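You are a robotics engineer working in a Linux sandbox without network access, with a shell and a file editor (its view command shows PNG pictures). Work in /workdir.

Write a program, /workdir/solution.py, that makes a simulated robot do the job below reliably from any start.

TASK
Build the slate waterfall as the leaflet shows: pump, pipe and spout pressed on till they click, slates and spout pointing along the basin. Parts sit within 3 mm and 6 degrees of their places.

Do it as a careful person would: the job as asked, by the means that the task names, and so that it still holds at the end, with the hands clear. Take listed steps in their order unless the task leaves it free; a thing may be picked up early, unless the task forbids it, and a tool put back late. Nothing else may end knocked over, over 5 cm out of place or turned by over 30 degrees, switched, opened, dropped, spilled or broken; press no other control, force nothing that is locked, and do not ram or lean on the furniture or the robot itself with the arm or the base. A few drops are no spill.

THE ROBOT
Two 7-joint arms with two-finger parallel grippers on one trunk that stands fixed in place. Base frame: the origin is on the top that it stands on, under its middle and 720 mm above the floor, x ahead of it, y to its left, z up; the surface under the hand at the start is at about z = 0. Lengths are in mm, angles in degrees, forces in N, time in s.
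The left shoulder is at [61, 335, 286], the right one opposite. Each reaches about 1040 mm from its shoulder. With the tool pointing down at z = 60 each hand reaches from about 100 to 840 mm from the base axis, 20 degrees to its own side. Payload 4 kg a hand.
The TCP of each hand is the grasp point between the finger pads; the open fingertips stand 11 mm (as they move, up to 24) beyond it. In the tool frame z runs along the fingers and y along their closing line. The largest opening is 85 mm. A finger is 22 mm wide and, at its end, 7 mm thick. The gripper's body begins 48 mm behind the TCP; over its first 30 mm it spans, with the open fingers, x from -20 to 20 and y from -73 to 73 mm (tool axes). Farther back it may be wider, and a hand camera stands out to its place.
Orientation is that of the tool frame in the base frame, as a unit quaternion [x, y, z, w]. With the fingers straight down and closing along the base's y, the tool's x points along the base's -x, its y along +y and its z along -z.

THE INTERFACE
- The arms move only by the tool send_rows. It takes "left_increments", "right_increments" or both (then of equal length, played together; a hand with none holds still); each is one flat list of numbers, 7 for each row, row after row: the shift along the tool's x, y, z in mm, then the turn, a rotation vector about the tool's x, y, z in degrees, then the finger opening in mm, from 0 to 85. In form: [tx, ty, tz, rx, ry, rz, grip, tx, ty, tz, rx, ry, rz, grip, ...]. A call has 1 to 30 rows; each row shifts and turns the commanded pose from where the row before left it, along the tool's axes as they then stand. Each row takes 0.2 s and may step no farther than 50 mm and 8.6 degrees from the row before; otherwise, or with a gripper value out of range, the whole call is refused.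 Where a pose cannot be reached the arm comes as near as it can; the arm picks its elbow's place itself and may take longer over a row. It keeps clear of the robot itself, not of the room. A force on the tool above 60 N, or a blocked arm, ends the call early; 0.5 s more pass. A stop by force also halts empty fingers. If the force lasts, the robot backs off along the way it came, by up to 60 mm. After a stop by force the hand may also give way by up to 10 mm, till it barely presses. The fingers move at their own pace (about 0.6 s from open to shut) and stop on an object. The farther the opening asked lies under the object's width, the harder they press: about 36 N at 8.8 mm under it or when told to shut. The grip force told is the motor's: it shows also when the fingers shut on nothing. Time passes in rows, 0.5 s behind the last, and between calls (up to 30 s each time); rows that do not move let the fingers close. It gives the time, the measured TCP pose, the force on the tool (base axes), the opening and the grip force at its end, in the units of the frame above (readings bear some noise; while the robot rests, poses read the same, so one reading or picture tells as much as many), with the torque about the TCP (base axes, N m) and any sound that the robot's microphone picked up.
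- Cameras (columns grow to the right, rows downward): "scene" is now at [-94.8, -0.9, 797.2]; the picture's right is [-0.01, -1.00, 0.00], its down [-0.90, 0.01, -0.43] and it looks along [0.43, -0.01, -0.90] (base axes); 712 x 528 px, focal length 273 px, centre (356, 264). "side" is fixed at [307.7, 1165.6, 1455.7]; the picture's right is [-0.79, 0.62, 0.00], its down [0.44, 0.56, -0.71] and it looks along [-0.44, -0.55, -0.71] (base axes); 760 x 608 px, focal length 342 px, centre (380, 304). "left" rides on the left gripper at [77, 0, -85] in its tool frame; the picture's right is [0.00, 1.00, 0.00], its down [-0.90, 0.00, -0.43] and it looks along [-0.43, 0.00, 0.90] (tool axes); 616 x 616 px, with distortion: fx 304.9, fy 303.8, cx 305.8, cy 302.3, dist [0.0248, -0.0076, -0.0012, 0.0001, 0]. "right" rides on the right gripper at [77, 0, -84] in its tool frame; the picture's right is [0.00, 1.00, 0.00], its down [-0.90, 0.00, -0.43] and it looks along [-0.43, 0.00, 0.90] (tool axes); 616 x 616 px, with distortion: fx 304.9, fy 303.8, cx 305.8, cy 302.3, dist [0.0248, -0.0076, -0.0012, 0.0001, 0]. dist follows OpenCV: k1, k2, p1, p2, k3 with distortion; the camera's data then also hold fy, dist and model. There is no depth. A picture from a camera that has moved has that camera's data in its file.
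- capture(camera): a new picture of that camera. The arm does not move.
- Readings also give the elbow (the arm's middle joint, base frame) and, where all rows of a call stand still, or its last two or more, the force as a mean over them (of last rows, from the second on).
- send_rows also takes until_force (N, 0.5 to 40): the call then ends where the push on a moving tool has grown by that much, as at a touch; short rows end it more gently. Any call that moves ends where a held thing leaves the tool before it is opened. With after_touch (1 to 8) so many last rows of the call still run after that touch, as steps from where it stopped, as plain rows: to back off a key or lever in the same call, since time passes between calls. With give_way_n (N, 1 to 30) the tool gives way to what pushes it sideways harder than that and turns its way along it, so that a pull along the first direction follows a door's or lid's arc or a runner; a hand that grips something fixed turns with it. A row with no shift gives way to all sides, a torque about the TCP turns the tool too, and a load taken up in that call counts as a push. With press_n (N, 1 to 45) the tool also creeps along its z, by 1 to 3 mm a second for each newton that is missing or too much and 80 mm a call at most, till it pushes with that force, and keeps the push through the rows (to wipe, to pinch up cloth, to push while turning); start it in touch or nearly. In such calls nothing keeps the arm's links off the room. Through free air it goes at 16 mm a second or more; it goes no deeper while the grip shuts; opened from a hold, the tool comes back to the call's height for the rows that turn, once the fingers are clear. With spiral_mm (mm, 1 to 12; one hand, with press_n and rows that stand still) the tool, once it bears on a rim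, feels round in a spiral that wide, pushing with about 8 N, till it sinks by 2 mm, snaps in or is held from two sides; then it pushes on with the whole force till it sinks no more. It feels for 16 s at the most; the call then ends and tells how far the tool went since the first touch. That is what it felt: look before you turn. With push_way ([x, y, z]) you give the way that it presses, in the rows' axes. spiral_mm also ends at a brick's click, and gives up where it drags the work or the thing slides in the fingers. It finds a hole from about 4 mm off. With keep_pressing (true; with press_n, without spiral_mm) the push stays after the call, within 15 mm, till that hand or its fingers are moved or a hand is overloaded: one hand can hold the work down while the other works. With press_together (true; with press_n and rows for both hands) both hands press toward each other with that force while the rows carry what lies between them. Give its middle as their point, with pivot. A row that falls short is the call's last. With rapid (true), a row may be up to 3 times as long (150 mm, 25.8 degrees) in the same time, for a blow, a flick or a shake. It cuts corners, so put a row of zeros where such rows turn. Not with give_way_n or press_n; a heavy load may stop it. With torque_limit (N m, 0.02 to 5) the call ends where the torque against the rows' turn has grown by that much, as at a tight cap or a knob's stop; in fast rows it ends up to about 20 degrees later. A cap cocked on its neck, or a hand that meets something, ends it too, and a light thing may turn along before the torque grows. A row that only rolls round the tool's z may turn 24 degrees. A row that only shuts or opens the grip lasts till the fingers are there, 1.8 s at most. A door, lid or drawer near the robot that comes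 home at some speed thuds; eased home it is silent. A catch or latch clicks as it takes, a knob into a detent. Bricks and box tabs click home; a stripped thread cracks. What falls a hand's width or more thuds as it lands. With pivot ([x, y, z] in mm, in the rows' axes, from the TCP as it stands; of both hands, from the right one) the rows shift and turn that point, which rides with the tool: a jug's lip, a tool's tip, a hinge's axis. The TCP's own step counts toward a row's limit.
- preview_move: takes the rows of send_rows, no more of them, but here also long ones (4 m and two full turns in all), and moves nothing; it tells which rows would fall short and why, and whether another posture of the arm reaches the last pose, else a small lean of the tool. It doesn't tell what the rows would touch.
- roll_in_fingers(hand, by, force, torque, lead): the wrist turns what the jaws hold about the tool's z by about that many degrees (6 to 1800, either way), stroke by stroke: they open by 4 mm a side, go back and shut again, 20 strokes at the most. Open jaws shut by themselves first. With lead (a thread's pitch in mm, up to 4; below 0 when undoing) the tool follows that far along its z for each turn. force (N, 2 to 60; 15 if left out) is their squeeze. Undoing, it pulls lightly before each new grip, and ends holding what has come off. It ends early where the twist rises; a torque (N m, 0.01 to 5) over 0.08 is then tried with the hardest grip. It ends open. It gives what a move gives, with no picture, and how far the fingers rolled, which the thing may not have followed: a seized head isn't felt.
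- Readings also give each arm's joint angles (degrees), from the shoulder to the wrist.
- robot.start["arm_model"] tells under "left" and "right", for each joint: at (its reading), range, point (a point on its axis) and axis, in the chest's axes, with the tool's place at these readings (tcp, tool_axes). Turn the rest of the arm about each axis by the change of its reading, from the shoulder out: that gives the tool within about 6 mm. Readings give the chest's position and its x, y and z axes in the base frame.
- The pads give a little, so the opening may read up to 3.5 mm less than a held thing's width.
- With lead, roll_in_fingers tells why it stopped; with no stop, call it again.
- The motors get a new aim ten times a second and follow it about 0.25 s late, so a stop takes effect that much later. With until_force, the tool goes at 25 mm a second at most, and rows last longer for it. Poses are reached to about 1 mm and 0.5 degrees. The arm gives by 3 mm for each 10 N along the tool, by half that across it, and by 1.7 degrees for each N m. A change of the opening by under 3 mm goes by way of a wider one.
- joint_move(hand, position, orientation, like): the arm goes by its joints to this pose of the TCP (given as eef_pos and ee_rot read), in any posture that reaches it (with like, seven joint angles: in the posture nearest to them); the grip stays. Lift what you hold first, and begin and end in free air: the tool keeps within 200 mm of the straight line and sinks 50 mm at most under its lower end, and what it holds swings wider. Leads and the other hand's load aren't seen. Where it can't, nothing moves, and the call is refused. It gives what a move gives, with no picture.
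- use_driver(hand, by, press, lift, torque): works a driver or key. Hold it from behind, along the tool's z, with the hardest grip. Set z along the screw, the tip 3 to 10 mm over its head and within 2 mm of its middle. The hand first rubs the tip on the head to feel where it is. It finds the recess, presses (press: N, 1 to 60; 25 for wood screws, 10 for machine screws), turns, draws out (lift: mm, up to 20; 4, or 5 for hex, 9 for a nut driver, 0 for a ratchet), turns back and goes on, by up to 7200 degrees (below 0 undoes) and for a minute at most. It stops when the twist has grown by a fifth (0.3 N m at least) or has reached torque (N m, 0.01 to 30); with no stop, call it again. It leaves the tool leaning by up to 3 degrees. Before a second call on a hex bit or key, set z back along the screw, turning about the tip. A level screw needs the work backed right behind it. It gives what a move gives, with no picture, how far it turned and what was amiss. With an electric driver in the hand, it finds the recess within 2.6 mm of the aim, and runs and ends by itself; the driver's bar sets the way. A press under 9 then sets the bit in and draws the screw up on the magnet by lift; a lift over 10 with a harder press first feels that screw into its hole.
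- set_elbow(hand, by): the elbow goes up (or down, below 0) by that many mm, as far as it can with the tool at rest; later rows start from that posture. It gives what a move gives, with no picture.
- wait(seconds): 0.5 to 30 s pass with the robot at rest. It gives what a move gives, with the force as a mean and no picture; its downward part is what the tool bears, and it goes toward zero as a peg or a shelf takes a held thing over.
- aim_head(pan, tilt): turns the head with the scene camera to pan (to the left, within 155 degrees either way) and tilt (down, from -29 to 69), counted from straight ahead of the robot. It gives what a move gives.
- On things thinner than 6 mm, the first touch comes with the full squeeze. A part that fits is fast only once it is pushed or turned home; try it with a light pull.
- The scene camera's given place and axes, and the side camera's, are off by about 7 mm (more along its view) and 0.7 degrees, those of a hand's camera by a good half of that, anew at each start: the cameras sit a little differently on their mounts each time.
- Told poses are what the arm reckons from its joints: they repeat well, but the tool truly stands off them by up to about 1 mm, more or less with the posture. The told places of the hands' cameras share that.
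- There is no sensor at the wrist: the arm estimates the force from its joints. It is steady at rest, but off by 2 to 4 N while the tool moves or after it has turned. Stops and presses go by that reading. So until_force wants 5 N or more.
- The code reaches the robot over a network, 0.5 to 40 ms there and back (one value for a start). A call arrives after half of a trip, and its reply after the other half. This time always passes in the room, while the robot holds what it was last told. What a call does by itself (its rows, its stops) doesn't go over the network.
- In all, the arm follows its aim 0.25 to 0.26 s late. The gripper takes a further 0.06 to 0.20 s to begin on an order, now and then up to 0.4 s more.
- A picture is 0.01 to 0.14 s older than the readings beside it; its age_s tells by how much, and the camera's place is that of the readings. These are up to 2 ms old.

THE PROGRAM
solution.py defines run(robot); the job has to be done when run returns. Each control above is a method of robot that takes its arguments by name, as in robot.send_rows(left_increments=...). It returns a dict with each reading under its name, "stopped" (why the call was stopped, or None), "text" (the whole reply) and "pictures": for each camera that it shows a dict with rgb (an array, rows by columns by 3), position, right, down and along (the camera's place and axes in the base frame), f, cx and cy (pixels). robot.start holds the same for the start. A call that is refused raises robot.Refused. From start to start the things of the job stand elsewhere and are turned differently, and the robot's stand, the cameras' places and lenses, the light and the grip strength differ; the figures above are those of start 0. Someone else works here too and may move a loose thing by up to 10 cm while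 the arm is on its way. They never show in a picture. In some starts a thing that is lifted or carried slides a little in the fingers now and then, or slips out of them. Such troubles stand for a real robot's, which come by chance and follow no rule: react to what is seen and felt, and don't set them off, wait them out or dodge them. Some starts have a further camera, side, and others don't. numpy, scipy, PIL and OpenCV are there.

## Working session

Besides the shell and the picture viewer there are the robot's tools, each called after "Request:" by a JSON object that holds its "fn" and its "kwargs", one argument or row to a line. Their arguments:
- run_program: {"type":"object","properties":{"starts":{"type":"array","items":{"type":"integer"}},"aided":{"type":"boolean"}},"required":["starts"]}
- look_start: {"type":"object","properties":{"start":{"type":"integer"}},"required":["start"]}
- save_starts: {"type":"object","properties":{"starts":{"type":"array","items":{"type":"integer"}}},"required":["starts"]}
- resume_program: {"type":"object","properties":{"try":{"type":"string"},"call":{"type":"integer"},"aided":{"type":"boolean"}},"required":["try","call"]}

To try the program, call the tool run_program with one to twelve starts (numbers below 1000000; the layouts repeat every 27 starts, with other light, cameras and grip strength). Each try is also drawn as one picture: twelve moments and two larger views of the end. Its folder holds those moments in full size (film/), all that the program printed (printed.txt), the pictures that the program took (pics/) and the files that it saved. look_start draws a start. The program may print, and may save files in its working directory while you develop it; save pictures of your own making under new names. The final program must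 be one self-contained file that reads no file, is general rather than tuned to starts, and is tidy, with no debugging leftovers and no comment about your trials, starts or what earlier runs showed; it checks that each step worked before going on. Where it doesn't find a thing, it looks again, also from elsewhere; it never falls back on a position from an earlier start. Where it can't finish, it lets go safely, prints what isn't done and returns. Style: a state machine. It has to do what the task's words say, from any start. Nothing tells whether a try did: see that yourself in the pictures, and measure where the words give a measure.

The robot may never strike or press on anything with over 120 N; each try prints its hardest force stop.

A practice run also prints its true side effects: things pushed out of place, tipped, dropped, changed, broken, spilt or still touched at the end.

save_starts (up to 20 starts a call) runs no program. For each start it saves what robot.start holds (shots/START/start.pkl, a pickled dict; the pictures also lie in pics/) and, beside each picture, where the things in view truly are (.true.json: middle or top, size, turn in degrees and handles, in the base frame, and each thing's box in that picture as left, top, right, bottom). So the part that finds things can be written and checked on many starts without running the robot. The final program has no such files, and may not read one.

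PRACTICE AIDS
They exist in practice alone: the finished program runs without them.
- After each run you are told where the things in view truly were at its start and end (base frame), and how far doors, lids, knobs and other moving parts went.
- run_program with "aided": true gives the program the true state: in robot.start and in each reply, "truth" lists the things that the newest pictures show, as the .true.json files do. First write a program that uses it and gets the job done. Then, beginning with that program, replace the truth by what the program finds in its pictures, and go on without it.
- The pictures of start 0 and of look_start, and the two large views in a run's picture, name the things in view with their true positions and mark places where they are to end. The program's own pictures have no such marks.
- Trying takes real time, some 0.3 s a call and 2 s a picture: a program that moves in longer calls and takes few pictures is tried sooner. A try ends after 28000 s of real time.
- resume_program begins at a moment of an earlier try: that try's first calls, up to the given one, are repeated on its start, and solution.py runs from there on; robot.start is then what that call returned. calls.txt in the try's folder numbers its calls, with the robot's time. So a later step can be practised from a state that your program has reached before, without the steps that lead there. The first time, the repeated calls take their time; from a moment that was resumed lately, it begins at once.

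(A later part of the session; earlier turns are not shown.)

```bash
cd /workdir; wc -l src/*.py; cat src/00_head.py src/10_geom.py src/20_shapes.py
```

```text
    48 src/00_head.py
    86 src/10_geom.py
   119 src/20_shapes.py
   246 src/25_parts.py
   130 src/30_camera.py
   167 src/35_fit.py
   228 src/37_find.py
   160 src/40_kin.py
   266 src/50_arm.py
    88 src/60_plan.py
   247 src/70_cell.py
   137 src/75_planner.py
   439 src/80_machine.py
  2361 total
"""Builds the slate waterfall of the leaflet with a two-armed robot.

Lengths are in mm, angles in degrees, poses are 4 x 4 matrices in the robot's base frame.
"""
import itertools
import re
from copy import copy
from dataclasses import dataclass, field, replace
from enum import Enum, auto
from functools import cache, cached_property

import cv2
import numpy as np
from scipy import ndimage
from scipy.optimize import least_squares
from scipy.sparse.csgraph import dijkstra
from scipy.spatial import ConvexHull
from scipy.spatial.transform import Rotation

HANDS = ("left", "right")
X_AXIS, Y_AXIS, Z_AXIS = np.eye(3)


class State(Enum):
    CLEAR_VIEW = auto()
    FIND_BENCH = auto()
    SURVEY = auto()
    CHOOSE = auto()
    LOCATE = auto()
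    PLAN = auto()
    SHOVE = auto()
    DRAG = auto()
    PICK = auto()
    CARRY = auto()
    AIM = auto()
    LOWER = auto()
    PRESS = auto()
    RELEASE = auto()
    VERIFY = auto()
    SET_DOWN = auto()
    FIND_BASIN = auto()
    PRESS_AGAIN = auto()
    REVIEW = auto()
    RECOVER = auto()
    WIND_UP = auto()
    DONE = auto()


# ---------------------------------------------------------------- poses

def shift(x=0.0, y=0.0, z=0.0):
    pose = np.eye(4)
    pose[:3, 3] = x, y, z
    return pose


def turn(axis, degrees):
    pose = np.eye(4)
    pose[:3, :3] = cv2.Rodrigues(unit(axis) * np.radians(degrees))[0]
    return pose


def twist(step):
    """The pose made of a shift and a rotation vector (degrees), six numbers in all."""
    pose = shift(*step[:3])
    pose[:3, :3] = cv2.Rodrigues(np.radians(np.asarray(step[3:6], float)))[0]
    return pose


def turn_vector(pose):
    return np.degrees(Rotation.from_matrix(pose[:3, :3]).as_rotvec())


def inverse(pose):
    return np.linalg.inv(pose)


def carry(pose, points):
    return np.asarray(points, float) @ pose[:3, :3].T + pose[:3, 3]


def unit(vector):
    vector = np.asarray(vector, float)
    return vector / np.maximum(np.linalg.norm(vector, axis=-1, keepdims=True), 1e-12)


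def length(vector):
    return np.linalg.norm(vector, axis=-1)


def angle_between(a, b):
    return float(np.degrees(np.arccos(np.clip(unit(a) @ unit(b), -1, 1))))


def heading(vector):
    return float(np.degrees(np.arctan2(vector[1], vector[0])))


def wrap(degrees, period=360.0):
    return (degrees + period / 2) % period - period / 2


def gap(a, b):
    """Distance and angle between two poses."""
    return float(length(a[:3, 3] - b[:3, 3])), float(length(turn_vector(inverse(a) @ b)))


def between(a, b, share):
    pose = a @ twist(np.r_[0, 0, 0, turn_vector(inverse(a) @ b) * share])
    pose[:3, 3] = a[:3, 3] + share * (b[:3, 3] - a[:3, 3])
    return pose


def swing(a, b):
    """The shortest turn that takes direction a to direction b."""
    axis = np.cross(a, b)
    return turn(axis, angle_between(a, b)) if length(axis) > 1e-9 else np.eye(4)


def about(point, rotation):
    return shift(*point) @ rotation @ shift(*-np.asarray(point, float))


def tilt(pose):
    return angle_between(pose[:3, 2], Z_AXIS)


def levelled(pose, pivot=(0, 0, 0)):
    return about(carry(pose, pivot), swing(pose[:3, 2], Z_AXIS)) @ pose


TOOL_DOWN = np.diag([-1.0, 1.0, -1.0, 1.0])


# ---------------------------------------------------------------- shapes

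def ring(radius, z, x=0.0, y=0.0, sides=32):
    angles = np.linspace(0, 2 * np.pi, sides, endpoint=False)
    return np.c_[x + radius * np.cos(angles), y + radius * np.sin(angles), np.full(sides, float(z))]


def oblong(x0, x1, y0, y1, z):
    return np.array([(x0, y0, z), (x1, y0, z), (x1, y1, z), (x0, y1, z)], float)


def block(x0, x1, y0, y1, z0, z1, bevel=0.0):
    insets = bevel * (1 - np.eye(3))
    return np.array([corner for dx, dy, dz in insets
                     for corner in itertools.product((x0 + dx, x1 - dx), (y0 + dy, y1 - dy), (z0 + dz, z1 - dz))])


def lathe(*profile):
    return np.vstack([ring(radius, z) for radius, z in profile])


def rod(start, end, radius):
    span = np.subtract(end, start)
    return carry(shift(*start) @ swing(Z_AXIS, span), lathe((radius, 0), (radius, length(span))))


def sphere_points(count):
    z, angle = np.linspace(-1, 1, count + 2)[1:-1], np.arange(count) * np.pi * (3 - np.sqrt(5))
    return np.c_[np.sqrt(1 - z * z) * np.cos(angle), np.sqrt(1 - z * z) * np.sin(angle), z]


SIGHT_LINES = sphere_points(240)
OUTLINE, CREASE, MARK = range(3)


class Shape:
    """Convex solids with holes and dark marks, and the points along their edges that a camera can see.

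    Each edge point lies between two faces. It is on the outline where just one of them faces the camera;
    creases and the borders of marks also show where both do. `sharp` tells which points are worth measuring.
    """

    def __init__(self, solids, holes=(), marks=(), spacing=2.0, creases_above=np.inf, sharp=lambda x, y, z: z == z):
        self.solids = [(np.asarray(corners, float), colour) for corners, colour in solids]
        self.colours = np.array([colour for _, colour in solids])
        self.corners = np.vstack([corners for corners, _ in self.solids])
        self.middle = (self.corners.min(axis=0) + self.corners.max(axis=0)) / 2
        self.radius = float(length(self.corners - self.middle).max())
        hulls = [ConvexHull(corners) for corners, _ in self.solids]
        self.planes = [np.unique(hull.equations.round(5), axis=0) for hull in hulls]
        edges = [edge for index, hull in enumerate(hulls) for edge in self.hull_edges(hull, index, creases_above)]
        for loop, face, kind in [(loop, face, OUTLINE) for loop, face in holes] + [(m, Z_AXIS, MARK) for m in marks]:
            for a, b in zip(loop, np.roll(loop, -1, axis=0)):
                inward = unit(np.cross(Z_AXIS, b - a))
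                edges.append((a, b, face, face if kind == MARK else inward, inward, kind, 0))
        rows = []
        for a, b, first, second, outward, kind, solid in edges:
            count = max(1, round(length(b - a) / spacing))
            rows += [(*(a + (b - a) * (i + 0.5) / count), *unit(b - a), *first, *second, *outward, kind, solid,
                      length(b - a) / count) for i in range(count)]
        rows = np.array(rows)
        buried = np.zeros(len(rows), bool)
        for index, planes in enumerate(self.planes):
            depth = (rows[:, :3] @ planes[:, :3].T + planes[:, 3]).max(axis=1)
            buried |= (depth < 0.05) & (rows[:, 16] != index) & (rows[:, 15] != MARK)
        rows = rows[~buried]
        self.points, self.tangents, self.first, self.second, self.outward = np.split(rows[:, :15], 5, axis=1)
        self.kinds, self.solid_of, self.spans = rows[:, 15].astype(int), rows[:, 16].astype(int), rows[:, 17]
        self.sharp = sharp(*self.points.T)

    @staticmethod
    def hull_edges(hull, index, creases_above):
        normals = hull.equations[:, :3]
        for face, neighbours in enumerate(hull.neighbors):
            for opposite, other in enumerate(neighbours):
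                bend = normals[face] @ normals[other]
                if other > face and bend < 1 - 1e-6:
                    a, b = hull.points[np.delete(hull.simplices[face], opposite)]
                    kind = CREASE if bend < 0.5 and min(a[2], b[2]) > creases_above else OUTLINE
                    yield a, b, normals[face], normals[other], unit(normals[face] + normals[other]), kind, index

    def hides(self, points, eye, grown=0.0, colours=None):
        """Which of the points (in the shape's frame) the solids, or those of the points' colours, hide from the eye."""
        hidden = np.zeros(len(points), bool)
        for planes, colour in zip(self.planes, self.colours):
            here = points @ planes[:, :3].T + planes[:, 3] - grown
            there = planes[:, :3] @ eye + planes[:, 3] - grown
            crossing = here / np.where(np.abs(here - there) < 1e-9, 1e-9, here - there)
            enters = np.where(here > 0, np.where(there > 0, 2.0, crossing), 0.0).max(axis=1)
            leaves = np.where((here <= 0) & (there > 0), crossing, 1.0).min(axis=1)
            hidden |= (enters < leaves) & (True if colours is None else colours == colour)
        return hidden

    def seen_from(self, eye):
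        """Indices of the edge points that show from the eye, and which of them are on the outline."""
        sight = eye - self.points
        first, second = (np.sum(sight * normals, axis=1) > 0 for normals in (self.first, self.second))
        index = np.flatnonzero((first != second) | (first & (self.kinds != OUTLINE)))
        index = index[~self.hides(self.points[index], eye, -0.05)]
        return index, (first != second)[index]

    @cached_property
    def outlines(self):
        """For each of SIGHT_LINES: points spread over the outline, the directions out of it, and their solids."""
        indices, directions = [], []
        for sight in SIGHT_LINES:
            eye = self.middle + 300 * sight
            index, outline = self.seen_from(eye)
            index = index[outline]
            across = np.cross(self.tangents[index], unit(eye - self.points[index]))
            across *= np.sign(np.sum(across * self.outward[index], axis=1))[:, None]
            open_ = ~self.hides(2 * (self.points[index] + 3 * unit(across)) - eye, eye, 0, self.colours[self.solid_of[index]])
            reach = np.cumsum(self.spans[index] * length(across) * open_)
            chosen = np.searchsorted(reach, (np.arange(40) + 0.5) / 40 * reach[-1])
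            indices.append(index[chosen])
            directions.append(unit(across[chosen]))
        return self.points[indices], np.array(directions), self.solid_of[indices]
```

```bash
cd /workdir; cat src/25_parts.py src/30_camera.py
```

```text
# ---------------------------------------------------------------- the kit

@dataclass(eq=False)
class Grip:
    tool: np.ndarray            # the tool's pose in the part's frame
    width: float
    cost: float
    fits: bool                  # whether the part can be fitted with it, not merely moved


@dataclass(eq=False)
class Part:
    name: str
    shape: Shape
    boxes: list                 # lowest and highest corners of the boxes that enclose it
    seat: np.ndarray = None     # its place in the basin's frame
    entry: float = 0.0          # the height over its seat at which it meets what guides it
    grips: list = field(default_factory=list)
    twins: tuple = (np.eye(4),)  # the turns about its upright axis that leave it looking the same
    sides: tuple = ()           # the directions, other than down, of the faces that it can rest on
    clicks: bool = False
    reversible: bool = False    # whether it looks the same upside down
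    rolls: bool = False         # whether it has a heading, but is round where the fingers hold it
    guide: "Part" = None        # the part that it goes on or in, if not the basin
    pose: np.ndarray = None     # where it was last seen
    fitted: bool = False
    setbacks: int = 0
    failed_grasps: list = field(default_factory=list)

    @property
    def round(self):
        return len(self.twins) > 4

    @property
    def middle(self):
        return carry(self.pose, self.shape.middle)

    @property
    def threads(self):
        """Whether it slides down the pipe."""
        return self.entry > 30

    @property
    def mouth(self):
        """Where it meets its guide, in the basin's frame."""
        return np.array([PIPE_X, PIPE_Y, PIPE_TOP]) if self.threads else carry(self.seat, (0, 0, self.entry))

    @property
    def hover(self):
        """The height over its seat at which it is clear of its guide and of the basin's rim."""
        return max(self.entry, RIM - self.seat[2, 3]) + 18

    @cached_property
    def possible_grips(self):
        """The grips that leave the part itself clear of the hand, the cheapest first."""
        boxes = Boxes([(np.eye(4), *box) for box in self.boxes])
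        return sorted((grip for grip in self.grips if boxes.clearance(*placed_balls([grip.tool], hand_balls(grip.width + 10))) > 0),
                      key=lambda grip: grip.cost)

    @cached_property
    def box_corners(self):
        return np.vstack([block(*np.ravel(box, "F")) for box in self.boxes])

    def lying_at(self, pose):
        """The same part as if it were elsewhere."""
        double = copy(self)
        double.pose, double.failed_grasps = pose, []
        return double

    def obstacles(self):
        return [(self.pose, low, high) for low, high in self.boxes]

    def balls(self):
        """Balls over the surface of its boxes."""
        balls = []
        for low, high in self.boxes:
            spans = [np.linspace(a + 2, b - 2, int((b - a) / 18) + 2) for a, b in zip(low, high)]
            balls += grid(*spans, 2.5)
        return np.array(balls)

    def nearest_twin(self, pose, wanted):
        """The pose that looks like the given one and is turned most nearly as the wanted one."""
        if self.round:
            return pose @ turn(Z_AXIS, heading(pose[:3, :3].T @ wanted[:3, 0]))
        return min((pose @ twin for twin in self.twins), key=lambda twin: gap(twin, wanted)[1])

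    def misplacement(self, pose, wanted):
        """How far its middle is from where the wanted pose puts it, and by what angle it is turned from that."""
        middle = shift(*self.shape.middle)
        return gap(self.nearest_twin(pose, wanted) @ middle, wanted @ middle)


def grid(xs, ys, zs, radius):
    return [(x, y, z, radius) for x in xs for y in ys for z in zs]


def spins(count):
    return tuple(turn(Z_AXIS, 360 * i / count) for i in range(count))


def grips(point, width, depths, headings=(0,), cost=0.0, fitting_lean=-1, most_lean=170, sideways=(0,)):
    """Grips that lean about their closing line, with the fingertips beyond the point by one of the depths."""
    return [Grip(shift(*point) @ turn(Z_AXIS, angle) @ turn(Y_AXIS, lean) @ TOOL_DOWN @ shift(side, 0, depth - fingertip(width)),
                 width, cost + min((lean / 30) ** 2, 2 + abs(lean) / 50) + 1.5 * rank + abs(side) / 4, abs(lean) <= fitting_lean)
            for angle in headings for lean in range(-most_lean, most_lean + 1, 10) for rank, depth in enumerate(depths)
            for side in sideways]


PIPE_X, PIPE_Y = -55.0, 18.0
FLOOR, LEDGE, RIM, PLINTH, PIPE_TOP = 8.0, 48.0, 56.0, 71.0, 165.0
POT_HOLES = ((-58.0, -40.0), (62.0, -40.0))


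def make_basin():
    walls = [((-98, 66.5, 0), (98, 73, RIM)), ((-98, -73, 0), (98, -66.5, RIM)), ((96.5, -68, 0), (103, 68, RIM)),
             ((-103, -68, 0), (-96.5, 68, RIM)), ((-97, -67, 0), (97, 67, FLOOR - 0.2))]
    ledges = [((-103, 61, 0), (103, 73, LEDGE)), ((-103, -73, 0), (103, -61, LEDGE)),
              ((91, -73, 0), (103, 73, LEDGE)), ((-103, -73, 0), (-91, 73, LEDGE))]
    pockets = [(-84.7, -78.7, -6.5, 42.5), (-31.3, -24.6, -6.5, 42.5), (0.6, 6.6, -6.5, 42.5), (-84.7, -24.6, -6.5, 0.3),
               (-84.7, -24.6, 35.7, 42.5), (-24.6, 6.6, -6.5, -0.6), (-24.6, 6.6, 36.6, 42.5)]
    solids = [(block(*np.ravel(wall, "F")), "basin") for wall in walls]
    solids += [(block(*bar, FLOOR, 16), "slate") for bar in pockets]
    shape = Shape(solids, spacing=3.5, creases_above=50, sharp=lambda x, y, z: (z > RIM - 1) | ((abs(x) < 90) & (abs(y) < 60)))
    return Part("basin", shape, walls + ledges + [((-85, -7, 0), (7, 43, 16))], np.eye(4), fitted=True)


def make_pump():
    shape = Shape([(block(-23, 23, -17, 17, 0, 28, bevel=1.2), "pump"), (lathe((4, 28), (4, 38), (3.3, 40.4)), "pump")])
    holds = (grips((0, 0, 20), 34, (8, 5), fitting_lean=60) + grips((0, 0, 20), 34, (3,), cost=2, sideways=(-16, 0, 16))
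             + grips((0, 0, 18), 46, (6, 0), (90,), 0.5, sideways=(-12, 0, 12))
             + grips((0, 0, 35), 8, (5, 2), range(0, 180, 15), 3, most_lean=50, sideways=(-6, 0, 6)))
    return Part("pump", shape, [((-23, -17, 0), (23, 17, 28)), ((-4, -4, 28), (4, 4, 40))], shift(PIPE_X, PIPE_Y, FLOOR),
                8, holds, spins(2), (X_AXIS, -X_AXIS, Y_AXIS, -Y_AXIS), clicks=True)


def make_filter():
    shape = Shape([(block(-12, 12, -18, 18, -17, 17, bevel=0.6), "filter")])
    holds = (grips((0, 0, 7), 36, (10, 6), fitting_lean=60) + grips((0, 0, 0), 36, (5, -3), sideways=(-9, 0, 9))
             + grips((0, 0, 0), 24, (4, -4), (90,), sideways=(-12, 0, 12)))
    return Part("filter block", shape, [((-12, -18, -17), (12, 18, 17))], shift(-12, PIPE_Y, FLOOR + 17), 8, holds,
                (*spins(2), turn(X_AXIS, 180), turn(Y_AXIS, 180)), (X_AXIS, Y_AXIS), reversible=True)


def make_pipe():
    shape = Shape([(lathe((6.9, 0), (6.9, 129.5)), "pipe")], marks=[ring(4.4, 129.5)])
    return Part("pipe", shape, [((-7, -7, 0), (7, 7, 129))], shift(PIPE_X, PIPE_Y, FLOOR + 28), 12.5,
                grips((0, 0, 100), 14, (17, 2, -3), fitting_lean=80, most_lean=80), spins(24), clicks=True, reversible=True)


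def make_grate():
    slots = [(x, -40) for x in range(-29, 35, 9)] + [(x, y) for x in range(45, 91, 9) for y in (0, 24, 48)]
    marks = [oblong(x - 2, x + 2, y - 9, y + 9, 5) for x, y in slots] + [ring(9, 23, PIPE_X, PIPE_Y)]
    holes = [(ring(16.5, z, x, y), face) for x, y in POT_HOLES for z, face in ((5, Z_AXIS), (0, -Z_AXIS))]
    boxes = [((-96, -66, 0), (96, 66, 5)), ((-72, 1, 5), (38, 35, 23))]
    shape = Shape([(block(*np.ravel(box, "F")), "grate") for box in boxes], holes, marks, spacing=4.5)
    return Part("grate", shape, boxes, shift(z=LEDGE), PIPE_TOP - LEDGE,
                grips((-4, PIPE_Y, 17), 34, (9.5, 6, 2), fitting_lean=60, most_lean=60))


def make_slate(name, outline, width, thickness, wedge_end, level):
    top = np.c_[outline, np.full(len(outline), thickness)]
    bend = (12 + wedge_end) / 2
    wedge = [(12, -1.3), (bend, -4.5), (wedge_end, -5.5), (wedge_end, 5.5), (bend, 4.5), (12, 1.3)]
    marks = [ring(8, thickness), np.c_[wedge, np.full(6, thickness)]]
    waist = (top + 0.7 * unit(top - top.mean(axis=0))) * [1, 1, 0.5]
    shape = Shape([(np.vstack([top, waist, top * [1, 1, 0]]), "slate")], marks=marks, creases_above=1)
    point = (shape.middle[0] - 3, 0, thickness / 2 + 1)
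    holds = grips(point, width, (7.5, 4, 0), fitting_lean=60) + grips(point, width, (6, 0), (0, 180), sideways=(-14, 0, 14))
    if np.ptp(top[:, 0]) < 72:
        holds += grips(shape.middle, 69.5, (6, 1), (97, -83), 2, most_lean=60)
    return Part(name, shape, [(shape.corners.min(axis=0), shape.corners.max(axis=0))], shift(PIPE_X, PIPE_Y, level),
                PIPE_TOP - level, holds, sides=(-X_AXIS,))


def make_spout():
    shape = Shape([(lathe((11, 0), (11, 26), (9, 28)), "brass"), (rod((0, 0, 20.3), (28, 0, 20.3), 4.1), "brass"),
                   (rod((26.4, 0, 21.8), (36.2, 0, 12.8), 4.1), "brass")], spacing=1.5)
    holds = (grips((0, 0, 16), 22, (11, 5), (0, 180), fitting_lean=60)
             + grips((0, 0, 16), 22, (8,), (-25, 25, 155, 205), 1, fitting_lean=60, most_lean=60)
             + grips((0, 0, 16), 22, (7, 0), range(0, 360, 15), 1.5, most_lean=60, sideways=(-6, 0, 6))
             + grips((27, 0, 20), 8, (7, 4), (0, 180), 3, most_lean=60) + grips((14, 0, 15), 50, (1,), (-90, 90), 2))
    return Part("spout", shape, [((-11, -11, 0), (11, 11, 28)), ((11, -4, 10), (39, 4, 25))],
                shift(PIPE_X, PIPE_Y, PIPE_TOP - 12), 12, holds, sides=(Y_AXIS, -Y_AXIS), clicks=True, rolls=True)


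def make_fern(name, hole):
    fronds = np.vstack([ring(radius, z, sides=8) for radius, z in ((8, 50), (16, 72), (7, 91))])
    shape = Shape([(lathe((12.3, 0), (16.2, 25.5)), "pot"), (lathe((19.4, 25.5), (19.4, 40)), "pot"), (fronds, "leaf")],
                  marks=[ring(17, 40)], sharp=lambda x, y, z: z < 41)
    boxes = [((-size, -size, low), (size, size, high)) for size, low, high in ((14, 0, 25), (18, 25, 40), (14, 40, 78), (6, 78, 91))]
    holds = grips((0, 0, 33), 39, (7, 4), fitting_lean=70, most_lean=120)
    return Part(name, shape, boxes, shift(*hole, 27), 26, holds, spins(24), (unit((1, 0, -0.28)),))


def make_kit():
    """The parts in the order of the leaflet."""
    long_outline = [(-21.7, 8.5), (-21.1, -11.7), (-11.7, -26.5), (31.6, -27.3), (80.1, -26.7), (107.8, -10.4), (108.1, 6.4),
                    (89.1, 24.2), (49.6, 27.7), (-10, 27)]
    medium_outline = [(-21.6, 8.5), (-21, -11.5), (-11.3, -22.7), (23.2, -24.2), (55.7, -23.7), (72.4, -10.6), (76.9, 4.3),
                      (61.5, 20.9), (34, 24.4), (-10, 23.7)]
    short_outline = [(-23, 8.9), (-20.6, -11.4), (-11.4, -20.2), (13.4, -20.7), (32.5, -20.4), (40.9, -10.7), (45.4, 4.2),
                     (36, 17.8), (20.2, 21.9), (-10, 20.9)]
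    pump, pipe, grate = make_pump(), make_pipe(), make_grate()
    stack = [make_slate("long slate", long_outline, 56, 20, 108, PLINTH),
             make_slate("medium slate", medium_outline, 50, 22, 74, PLINTH + 20),
             make_slate("short slate", short_outline, 44, 22, 42, PLINTH + 42), make_spout()]
    ferns = [make_fern("first fern", POT_HOLES[0]), make_fern("second fern", POT_HOLES[1])]
    for guide, parts in ((pump, [pipe]), (pipe, [grate, *stack]), (grate, ferns)):
        for part in parts:
            part.guide = guide
    return [pump, make_filter(), pipe, grate, *stack, *ferns]


# The board's frame has its origin in the middle of its top, x toward the pot rack and y toward the wall.
BOARD = ((-425, -140, -10), (425, 140, 0))
RACK = ((351, -90, 0), (399, 50, 22))
SUPPORTS = (BOARD,
            ((-473, -430, -60), (474, 375, -10)),        # bench
            ((-2000, -278, 112), (-474, 380, 151)),      # top of the counter beside the bench
            ((474, -1000, -60), (2000, 380, 30)))        # table beside the bench
SURROUNDINGS = (RACK,
                ((282, 82, 0), (294, 94, 13)),           # peg for the spout
                ((-394, -79, 0), (-386, -71, 30)),       # peg for the pipe
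                ((-365, 168, -10), (-135, 375, 62)),     # cloth behind the board
                ((-535, 70, 560), (370, 380, 660)),      # shelf over the bench
                ((450, 190, 540), (2000, 380, 1100)),    # shelf over the table
                ((-2000, 370, -700), (2000, 600, 2000)),  # wall
                ((-2000, -260, -700), (-495, 380, 112)),  # frame of the counter
                ((-2000, -278, 150), (-555, 380, 220)),  # what stands on the counter
                ((700, -200, 30), (2000, 380, 250)))     # what stands on the table
BOARD_SHAPE = Shape([(block(*np.ravel(BOARD, "F")), "board")], spacing=8, creases_above=-1, sharp=lambda x, y, z: z > -1)
RACK_SHAPE = Shape([(block(*np.ravel(RACK, "F")), "rack")])
LEAFLET_ZONE = (shift(0, 156, -10) @ turn(X_AXIS, -30), (-135, 0, 0), (415, 200, 310))

# In the base frame: the robot's trunk, and all that lies outside its own space while the room is not yet known.
TRUNK = (np.eye(4), (-110, -55, 0), (55, 55, 900))
UNKNOWN_ROOM = [(np.eye(4), low, high) for low, high in (
    ((150, -900, -100), (900, 900, 150)), ((370, -900, 560), (900, 900, 900)),
    ((230, 410, 520), (900, 900, 900)), ((230, -900, 520), (900, -410, 900)))]


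def furniture(board, padding=0):
    boxes = [(board, *box) for box in SUPPORTS + SURROUNDINGS] + [(board @ LEAFLET_ZONE[0], *LEAFLET_ZONE[1:])]
    return [(*box, padding) for box in boxes]


# ---------------------------------------------------------------- pictures

# Colours relative to the board's, as log(red / green), log(green / blue) and log(green): mean and spread.
PALETTE = (("board", (0.00, 0.01, -0.1), (0.03, 0.05, 0.35)),
           ("bench", (0.035, -0.08, -0.6), (0.03, 0.045, 0.42)),
           ("bench", (0.10, -0.03, -1.15), (0.04, 0.06, 0.35)),
           ("rack", (0.145, 0.08, -0.35), (0.035, 0.07, 0.3)),
           ("table", (0.49, 0.42, -0.45), (0.05, 0.13, 0.3)),
           ("basin", (-0.14, -0.19, 0.0), (0.035, 0.06, 0.35)),
           ("basin", (-0.09, -0.10, -0.35), (0.025, 0.06, 0.3)),
           ("grate", (-0.26, -0.24, -0.8), (0.03, 0.05, 0.5)),
           ("slate", (-0.235, -0.37, -0.45), (0.035, 0.045, 0.35)),
           ("slate", (-0.21, -0.31, -1.2), (0.05, 0.09, 0.5)),
           ("pump", (-0.17, -0.32, -1.2), (0.04, 0.06, 0.4)),
           ("pump", (-0.07, -0.13, -2.0), (0.08, 0.15, 0.42)),
           ("filter", (-0.80, -0.70, -0.5), (0.15, 0.15, 0.6)),
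           ("brass", (0.03, 0.32, 0.0), (0.06, 0.11, 0.3)),
           ("brass", (0.12, 0.52, -0.4), (0.05, 0.13, 0.45)),
           ("brass", (0.25, 0.95, -0.8), (0.08, 0.3, 0.5)),
           ("pot", (0.45, 0.13, -0.85), (0.06, 0.07, 0.45)),
           ("pot", (0.56, 0.32, -1.4), (0.05, 0.09, 0.4)),
           ("soil", (0.20, 0.02, -1.4), (0.05, 0.07, 0.4)),
           ("pipe", (0.61, 0.80, -1.25), (0.05, 0.18, 0.4)),
           ("pipe", (0.44, 0.40, -1.05), (0.08, 0.11, 0.4)),
           ("pipe", (0.29, 0.19, 0.0), (0.05, 0.08, 0.2)),
           ("leaf", (-0.50, 0.75, -0.8), (0.17, 0.4, 0.7)))
LOOK_ALIKES = {"slate": (("pump", 0.7), ("grate", 0.3)), "pump": (("slate", 0.6), ("grate", 0.2)),
               "grate": (("pump", 0.6), ("slate", 0.5)), "pot": (("soil", 0.4), ("leaf", 0.4)), "pipe": (("table", 0.4),)}
TO_TONES = np.array([[1, 0, 0], [-1, 1, 1], [0, -1, 0]], np.float32)


class Mount:
    """How a camera truly sits relative to its told place, and how it renders the board's colour."""

    def __init__(self):
        self.error = np.eye(4)
        self.white = None
        self.calibrated = False


class View:
    """One picture with its camera."""

    def __init__(self, picture, mount):
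        self.rgb = np.asarray(picture["rgb"], np.uint8)
        self.height, self.width = self.rgb.shape[:2]
        self.mount = mount
        self.told = shift(*picture["position"])
        axes = np.array([picture["right"], picture["down"], picture["along"]], float).T
        self.told[:3, :3] = Rotation.from_matrix(axes).as_matrix()
        self.focal = np.array([picture["f"], picture.get("fy", picture["f"])], float)
        self.centre = np.array([picture["cx"], picture["cy"]], float)
        self.distortion = np.array(picture.get("dist", np.zeros(5)), float)
        self.in_front = []
        self.blocked = np.zeros((self.height, self.width), np.uint8)
        self.shares = None

    def log_colours(self):
        return np.log(cv2.GaussianBlur(self.rgb.astype(np.float32), (0, 0), 0.7) + 4)

    def share(self, colour):
        """For each pixel, how likely it is to show that colour, from 0 to 255."""
        if self.shares is None:
            logs = self.log_colours()
            tones = np.moveaxis((logs - self.mount.white.astype(np.float32)) @ TO_TONES, -1, 0).copy()
            # A channel tells little where it is very dark, or so bright that it is clipped.
            red, green, blue = np.moveaxis(1.5 * np.exp(-2 * logs) + 0.5 * np.clip(logs - 5.52, 0, 1), -1, 0)
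            grain, likelihood = (red + green, green + blue, green), {}
            for name, means, spreads in PALETTE:
                variances = [noise + spread ** 2 for noise, spread in zip(grain, spreads)]
                distance = sum((tone - mean) ** 2 / variance for tone, mean, variance in zip(tones, means, variances))
                density = (1 + distance / 10) ** -6.5 / np.sqrt(variances[0] * variances[1] * variances[2])
                likelihood[name] = likelihood.get(name, 0) + density
            total = sum(likelihood.values()) + 0.02
            likelihood = {name: density + sum(part * likelihood[other] for other, part in LOOK_ALIKES.get(name, ()))
                          for name, density in likelihood.items()}
            self.shares = {name: (255 * density / total).astype(np.uint8) for name, density in likelihood.items()}
        return self.shares[colour]

    def cover(self, bodies=()):
        """Notes more convex bodies that hide the scene, and the part of the picture that all of them take up."""
        self.in_front += bodies
        self.blocked[:] = 0
        for corners in self.in_front:
            local = carry(inverse(self.pose), corners)
            if local[:, 2].min() > 0:
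                outline = cv2.convexHull(self.pixels(local).round().astype(np.int32))
                cv2.fillConvexPoly(self.blocked, outline, 1)
                cv2.polylines(self.blocked, [outline], True, 1, 5)

    @property
    def pose(self):
        return self.told @ self.mount.error

    @property
    def eye(self):
        return self.pose[:3, 3]

    def pixels(self, local):
        flat = np.clip(local[..., :2] / np.maximum(local[..., 2:], 1.0), -20, 20)
        x, y = np.moveaxis(np.clip(flat, -1.5, 1.5), -1, 0)
        k1, k2, p1, p2, k3 = self.distortion
        r2 = np.minimum(x * x + y * y, 2.5)
        radial = 1 + r2 * (k1 + r2 * (k2 + r2 * k3))
        skew = np.stack([2 * p1 * x * y + p2 * (r2 + 2 * x * x), p1 * (r2 + 2 * y * y) + 2 * p2 * x * y], axis=-1)
        return (flat * radial[..., None] + skew) * self.focal + self.centre

    def project(self, points):
        return self.pixels(carry(inverse(self.pose), points))

    def rays(self, pixels):
        flat = (np.asarray(pixels, float).reshape(-1, 1, 2) - self.centre) / self.focal
        flat = cv2.undistortPoints(flat, np.eye(3), self.distortion)[:, 0]
        return unit(np.c_[flat, np.ones(len(flat))] @ self.pose[:3, :3].T)

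    def on_level(self, pixels, z):
        rays = self.rays(pixels)
        return self.eye + rays * ((z - self.eye[2]) / np.minimum(rays[:, 2:], -1e-3))

    def shows(self, pixels, border=3):
        column, row = np.moveaxis(np.round(pixels).astype(int), -1, 0)
        inside = (column >= border) & (column < self.width - border) & (row >= border) & (row < self.height - border)
        return inside & (self.blocked[row.clip(0, self.height - 1), column.clip(0, self.width - 1)] == 0)


def sample(image, pixels):
    pixels = pixels.astype(np.float32)
    return cv2.remap(image, pixels[..., 0], pixels[..., 1], cv2.INTER_LINEAR, borderMode=cv2.BORDER_REPLICATE)
```

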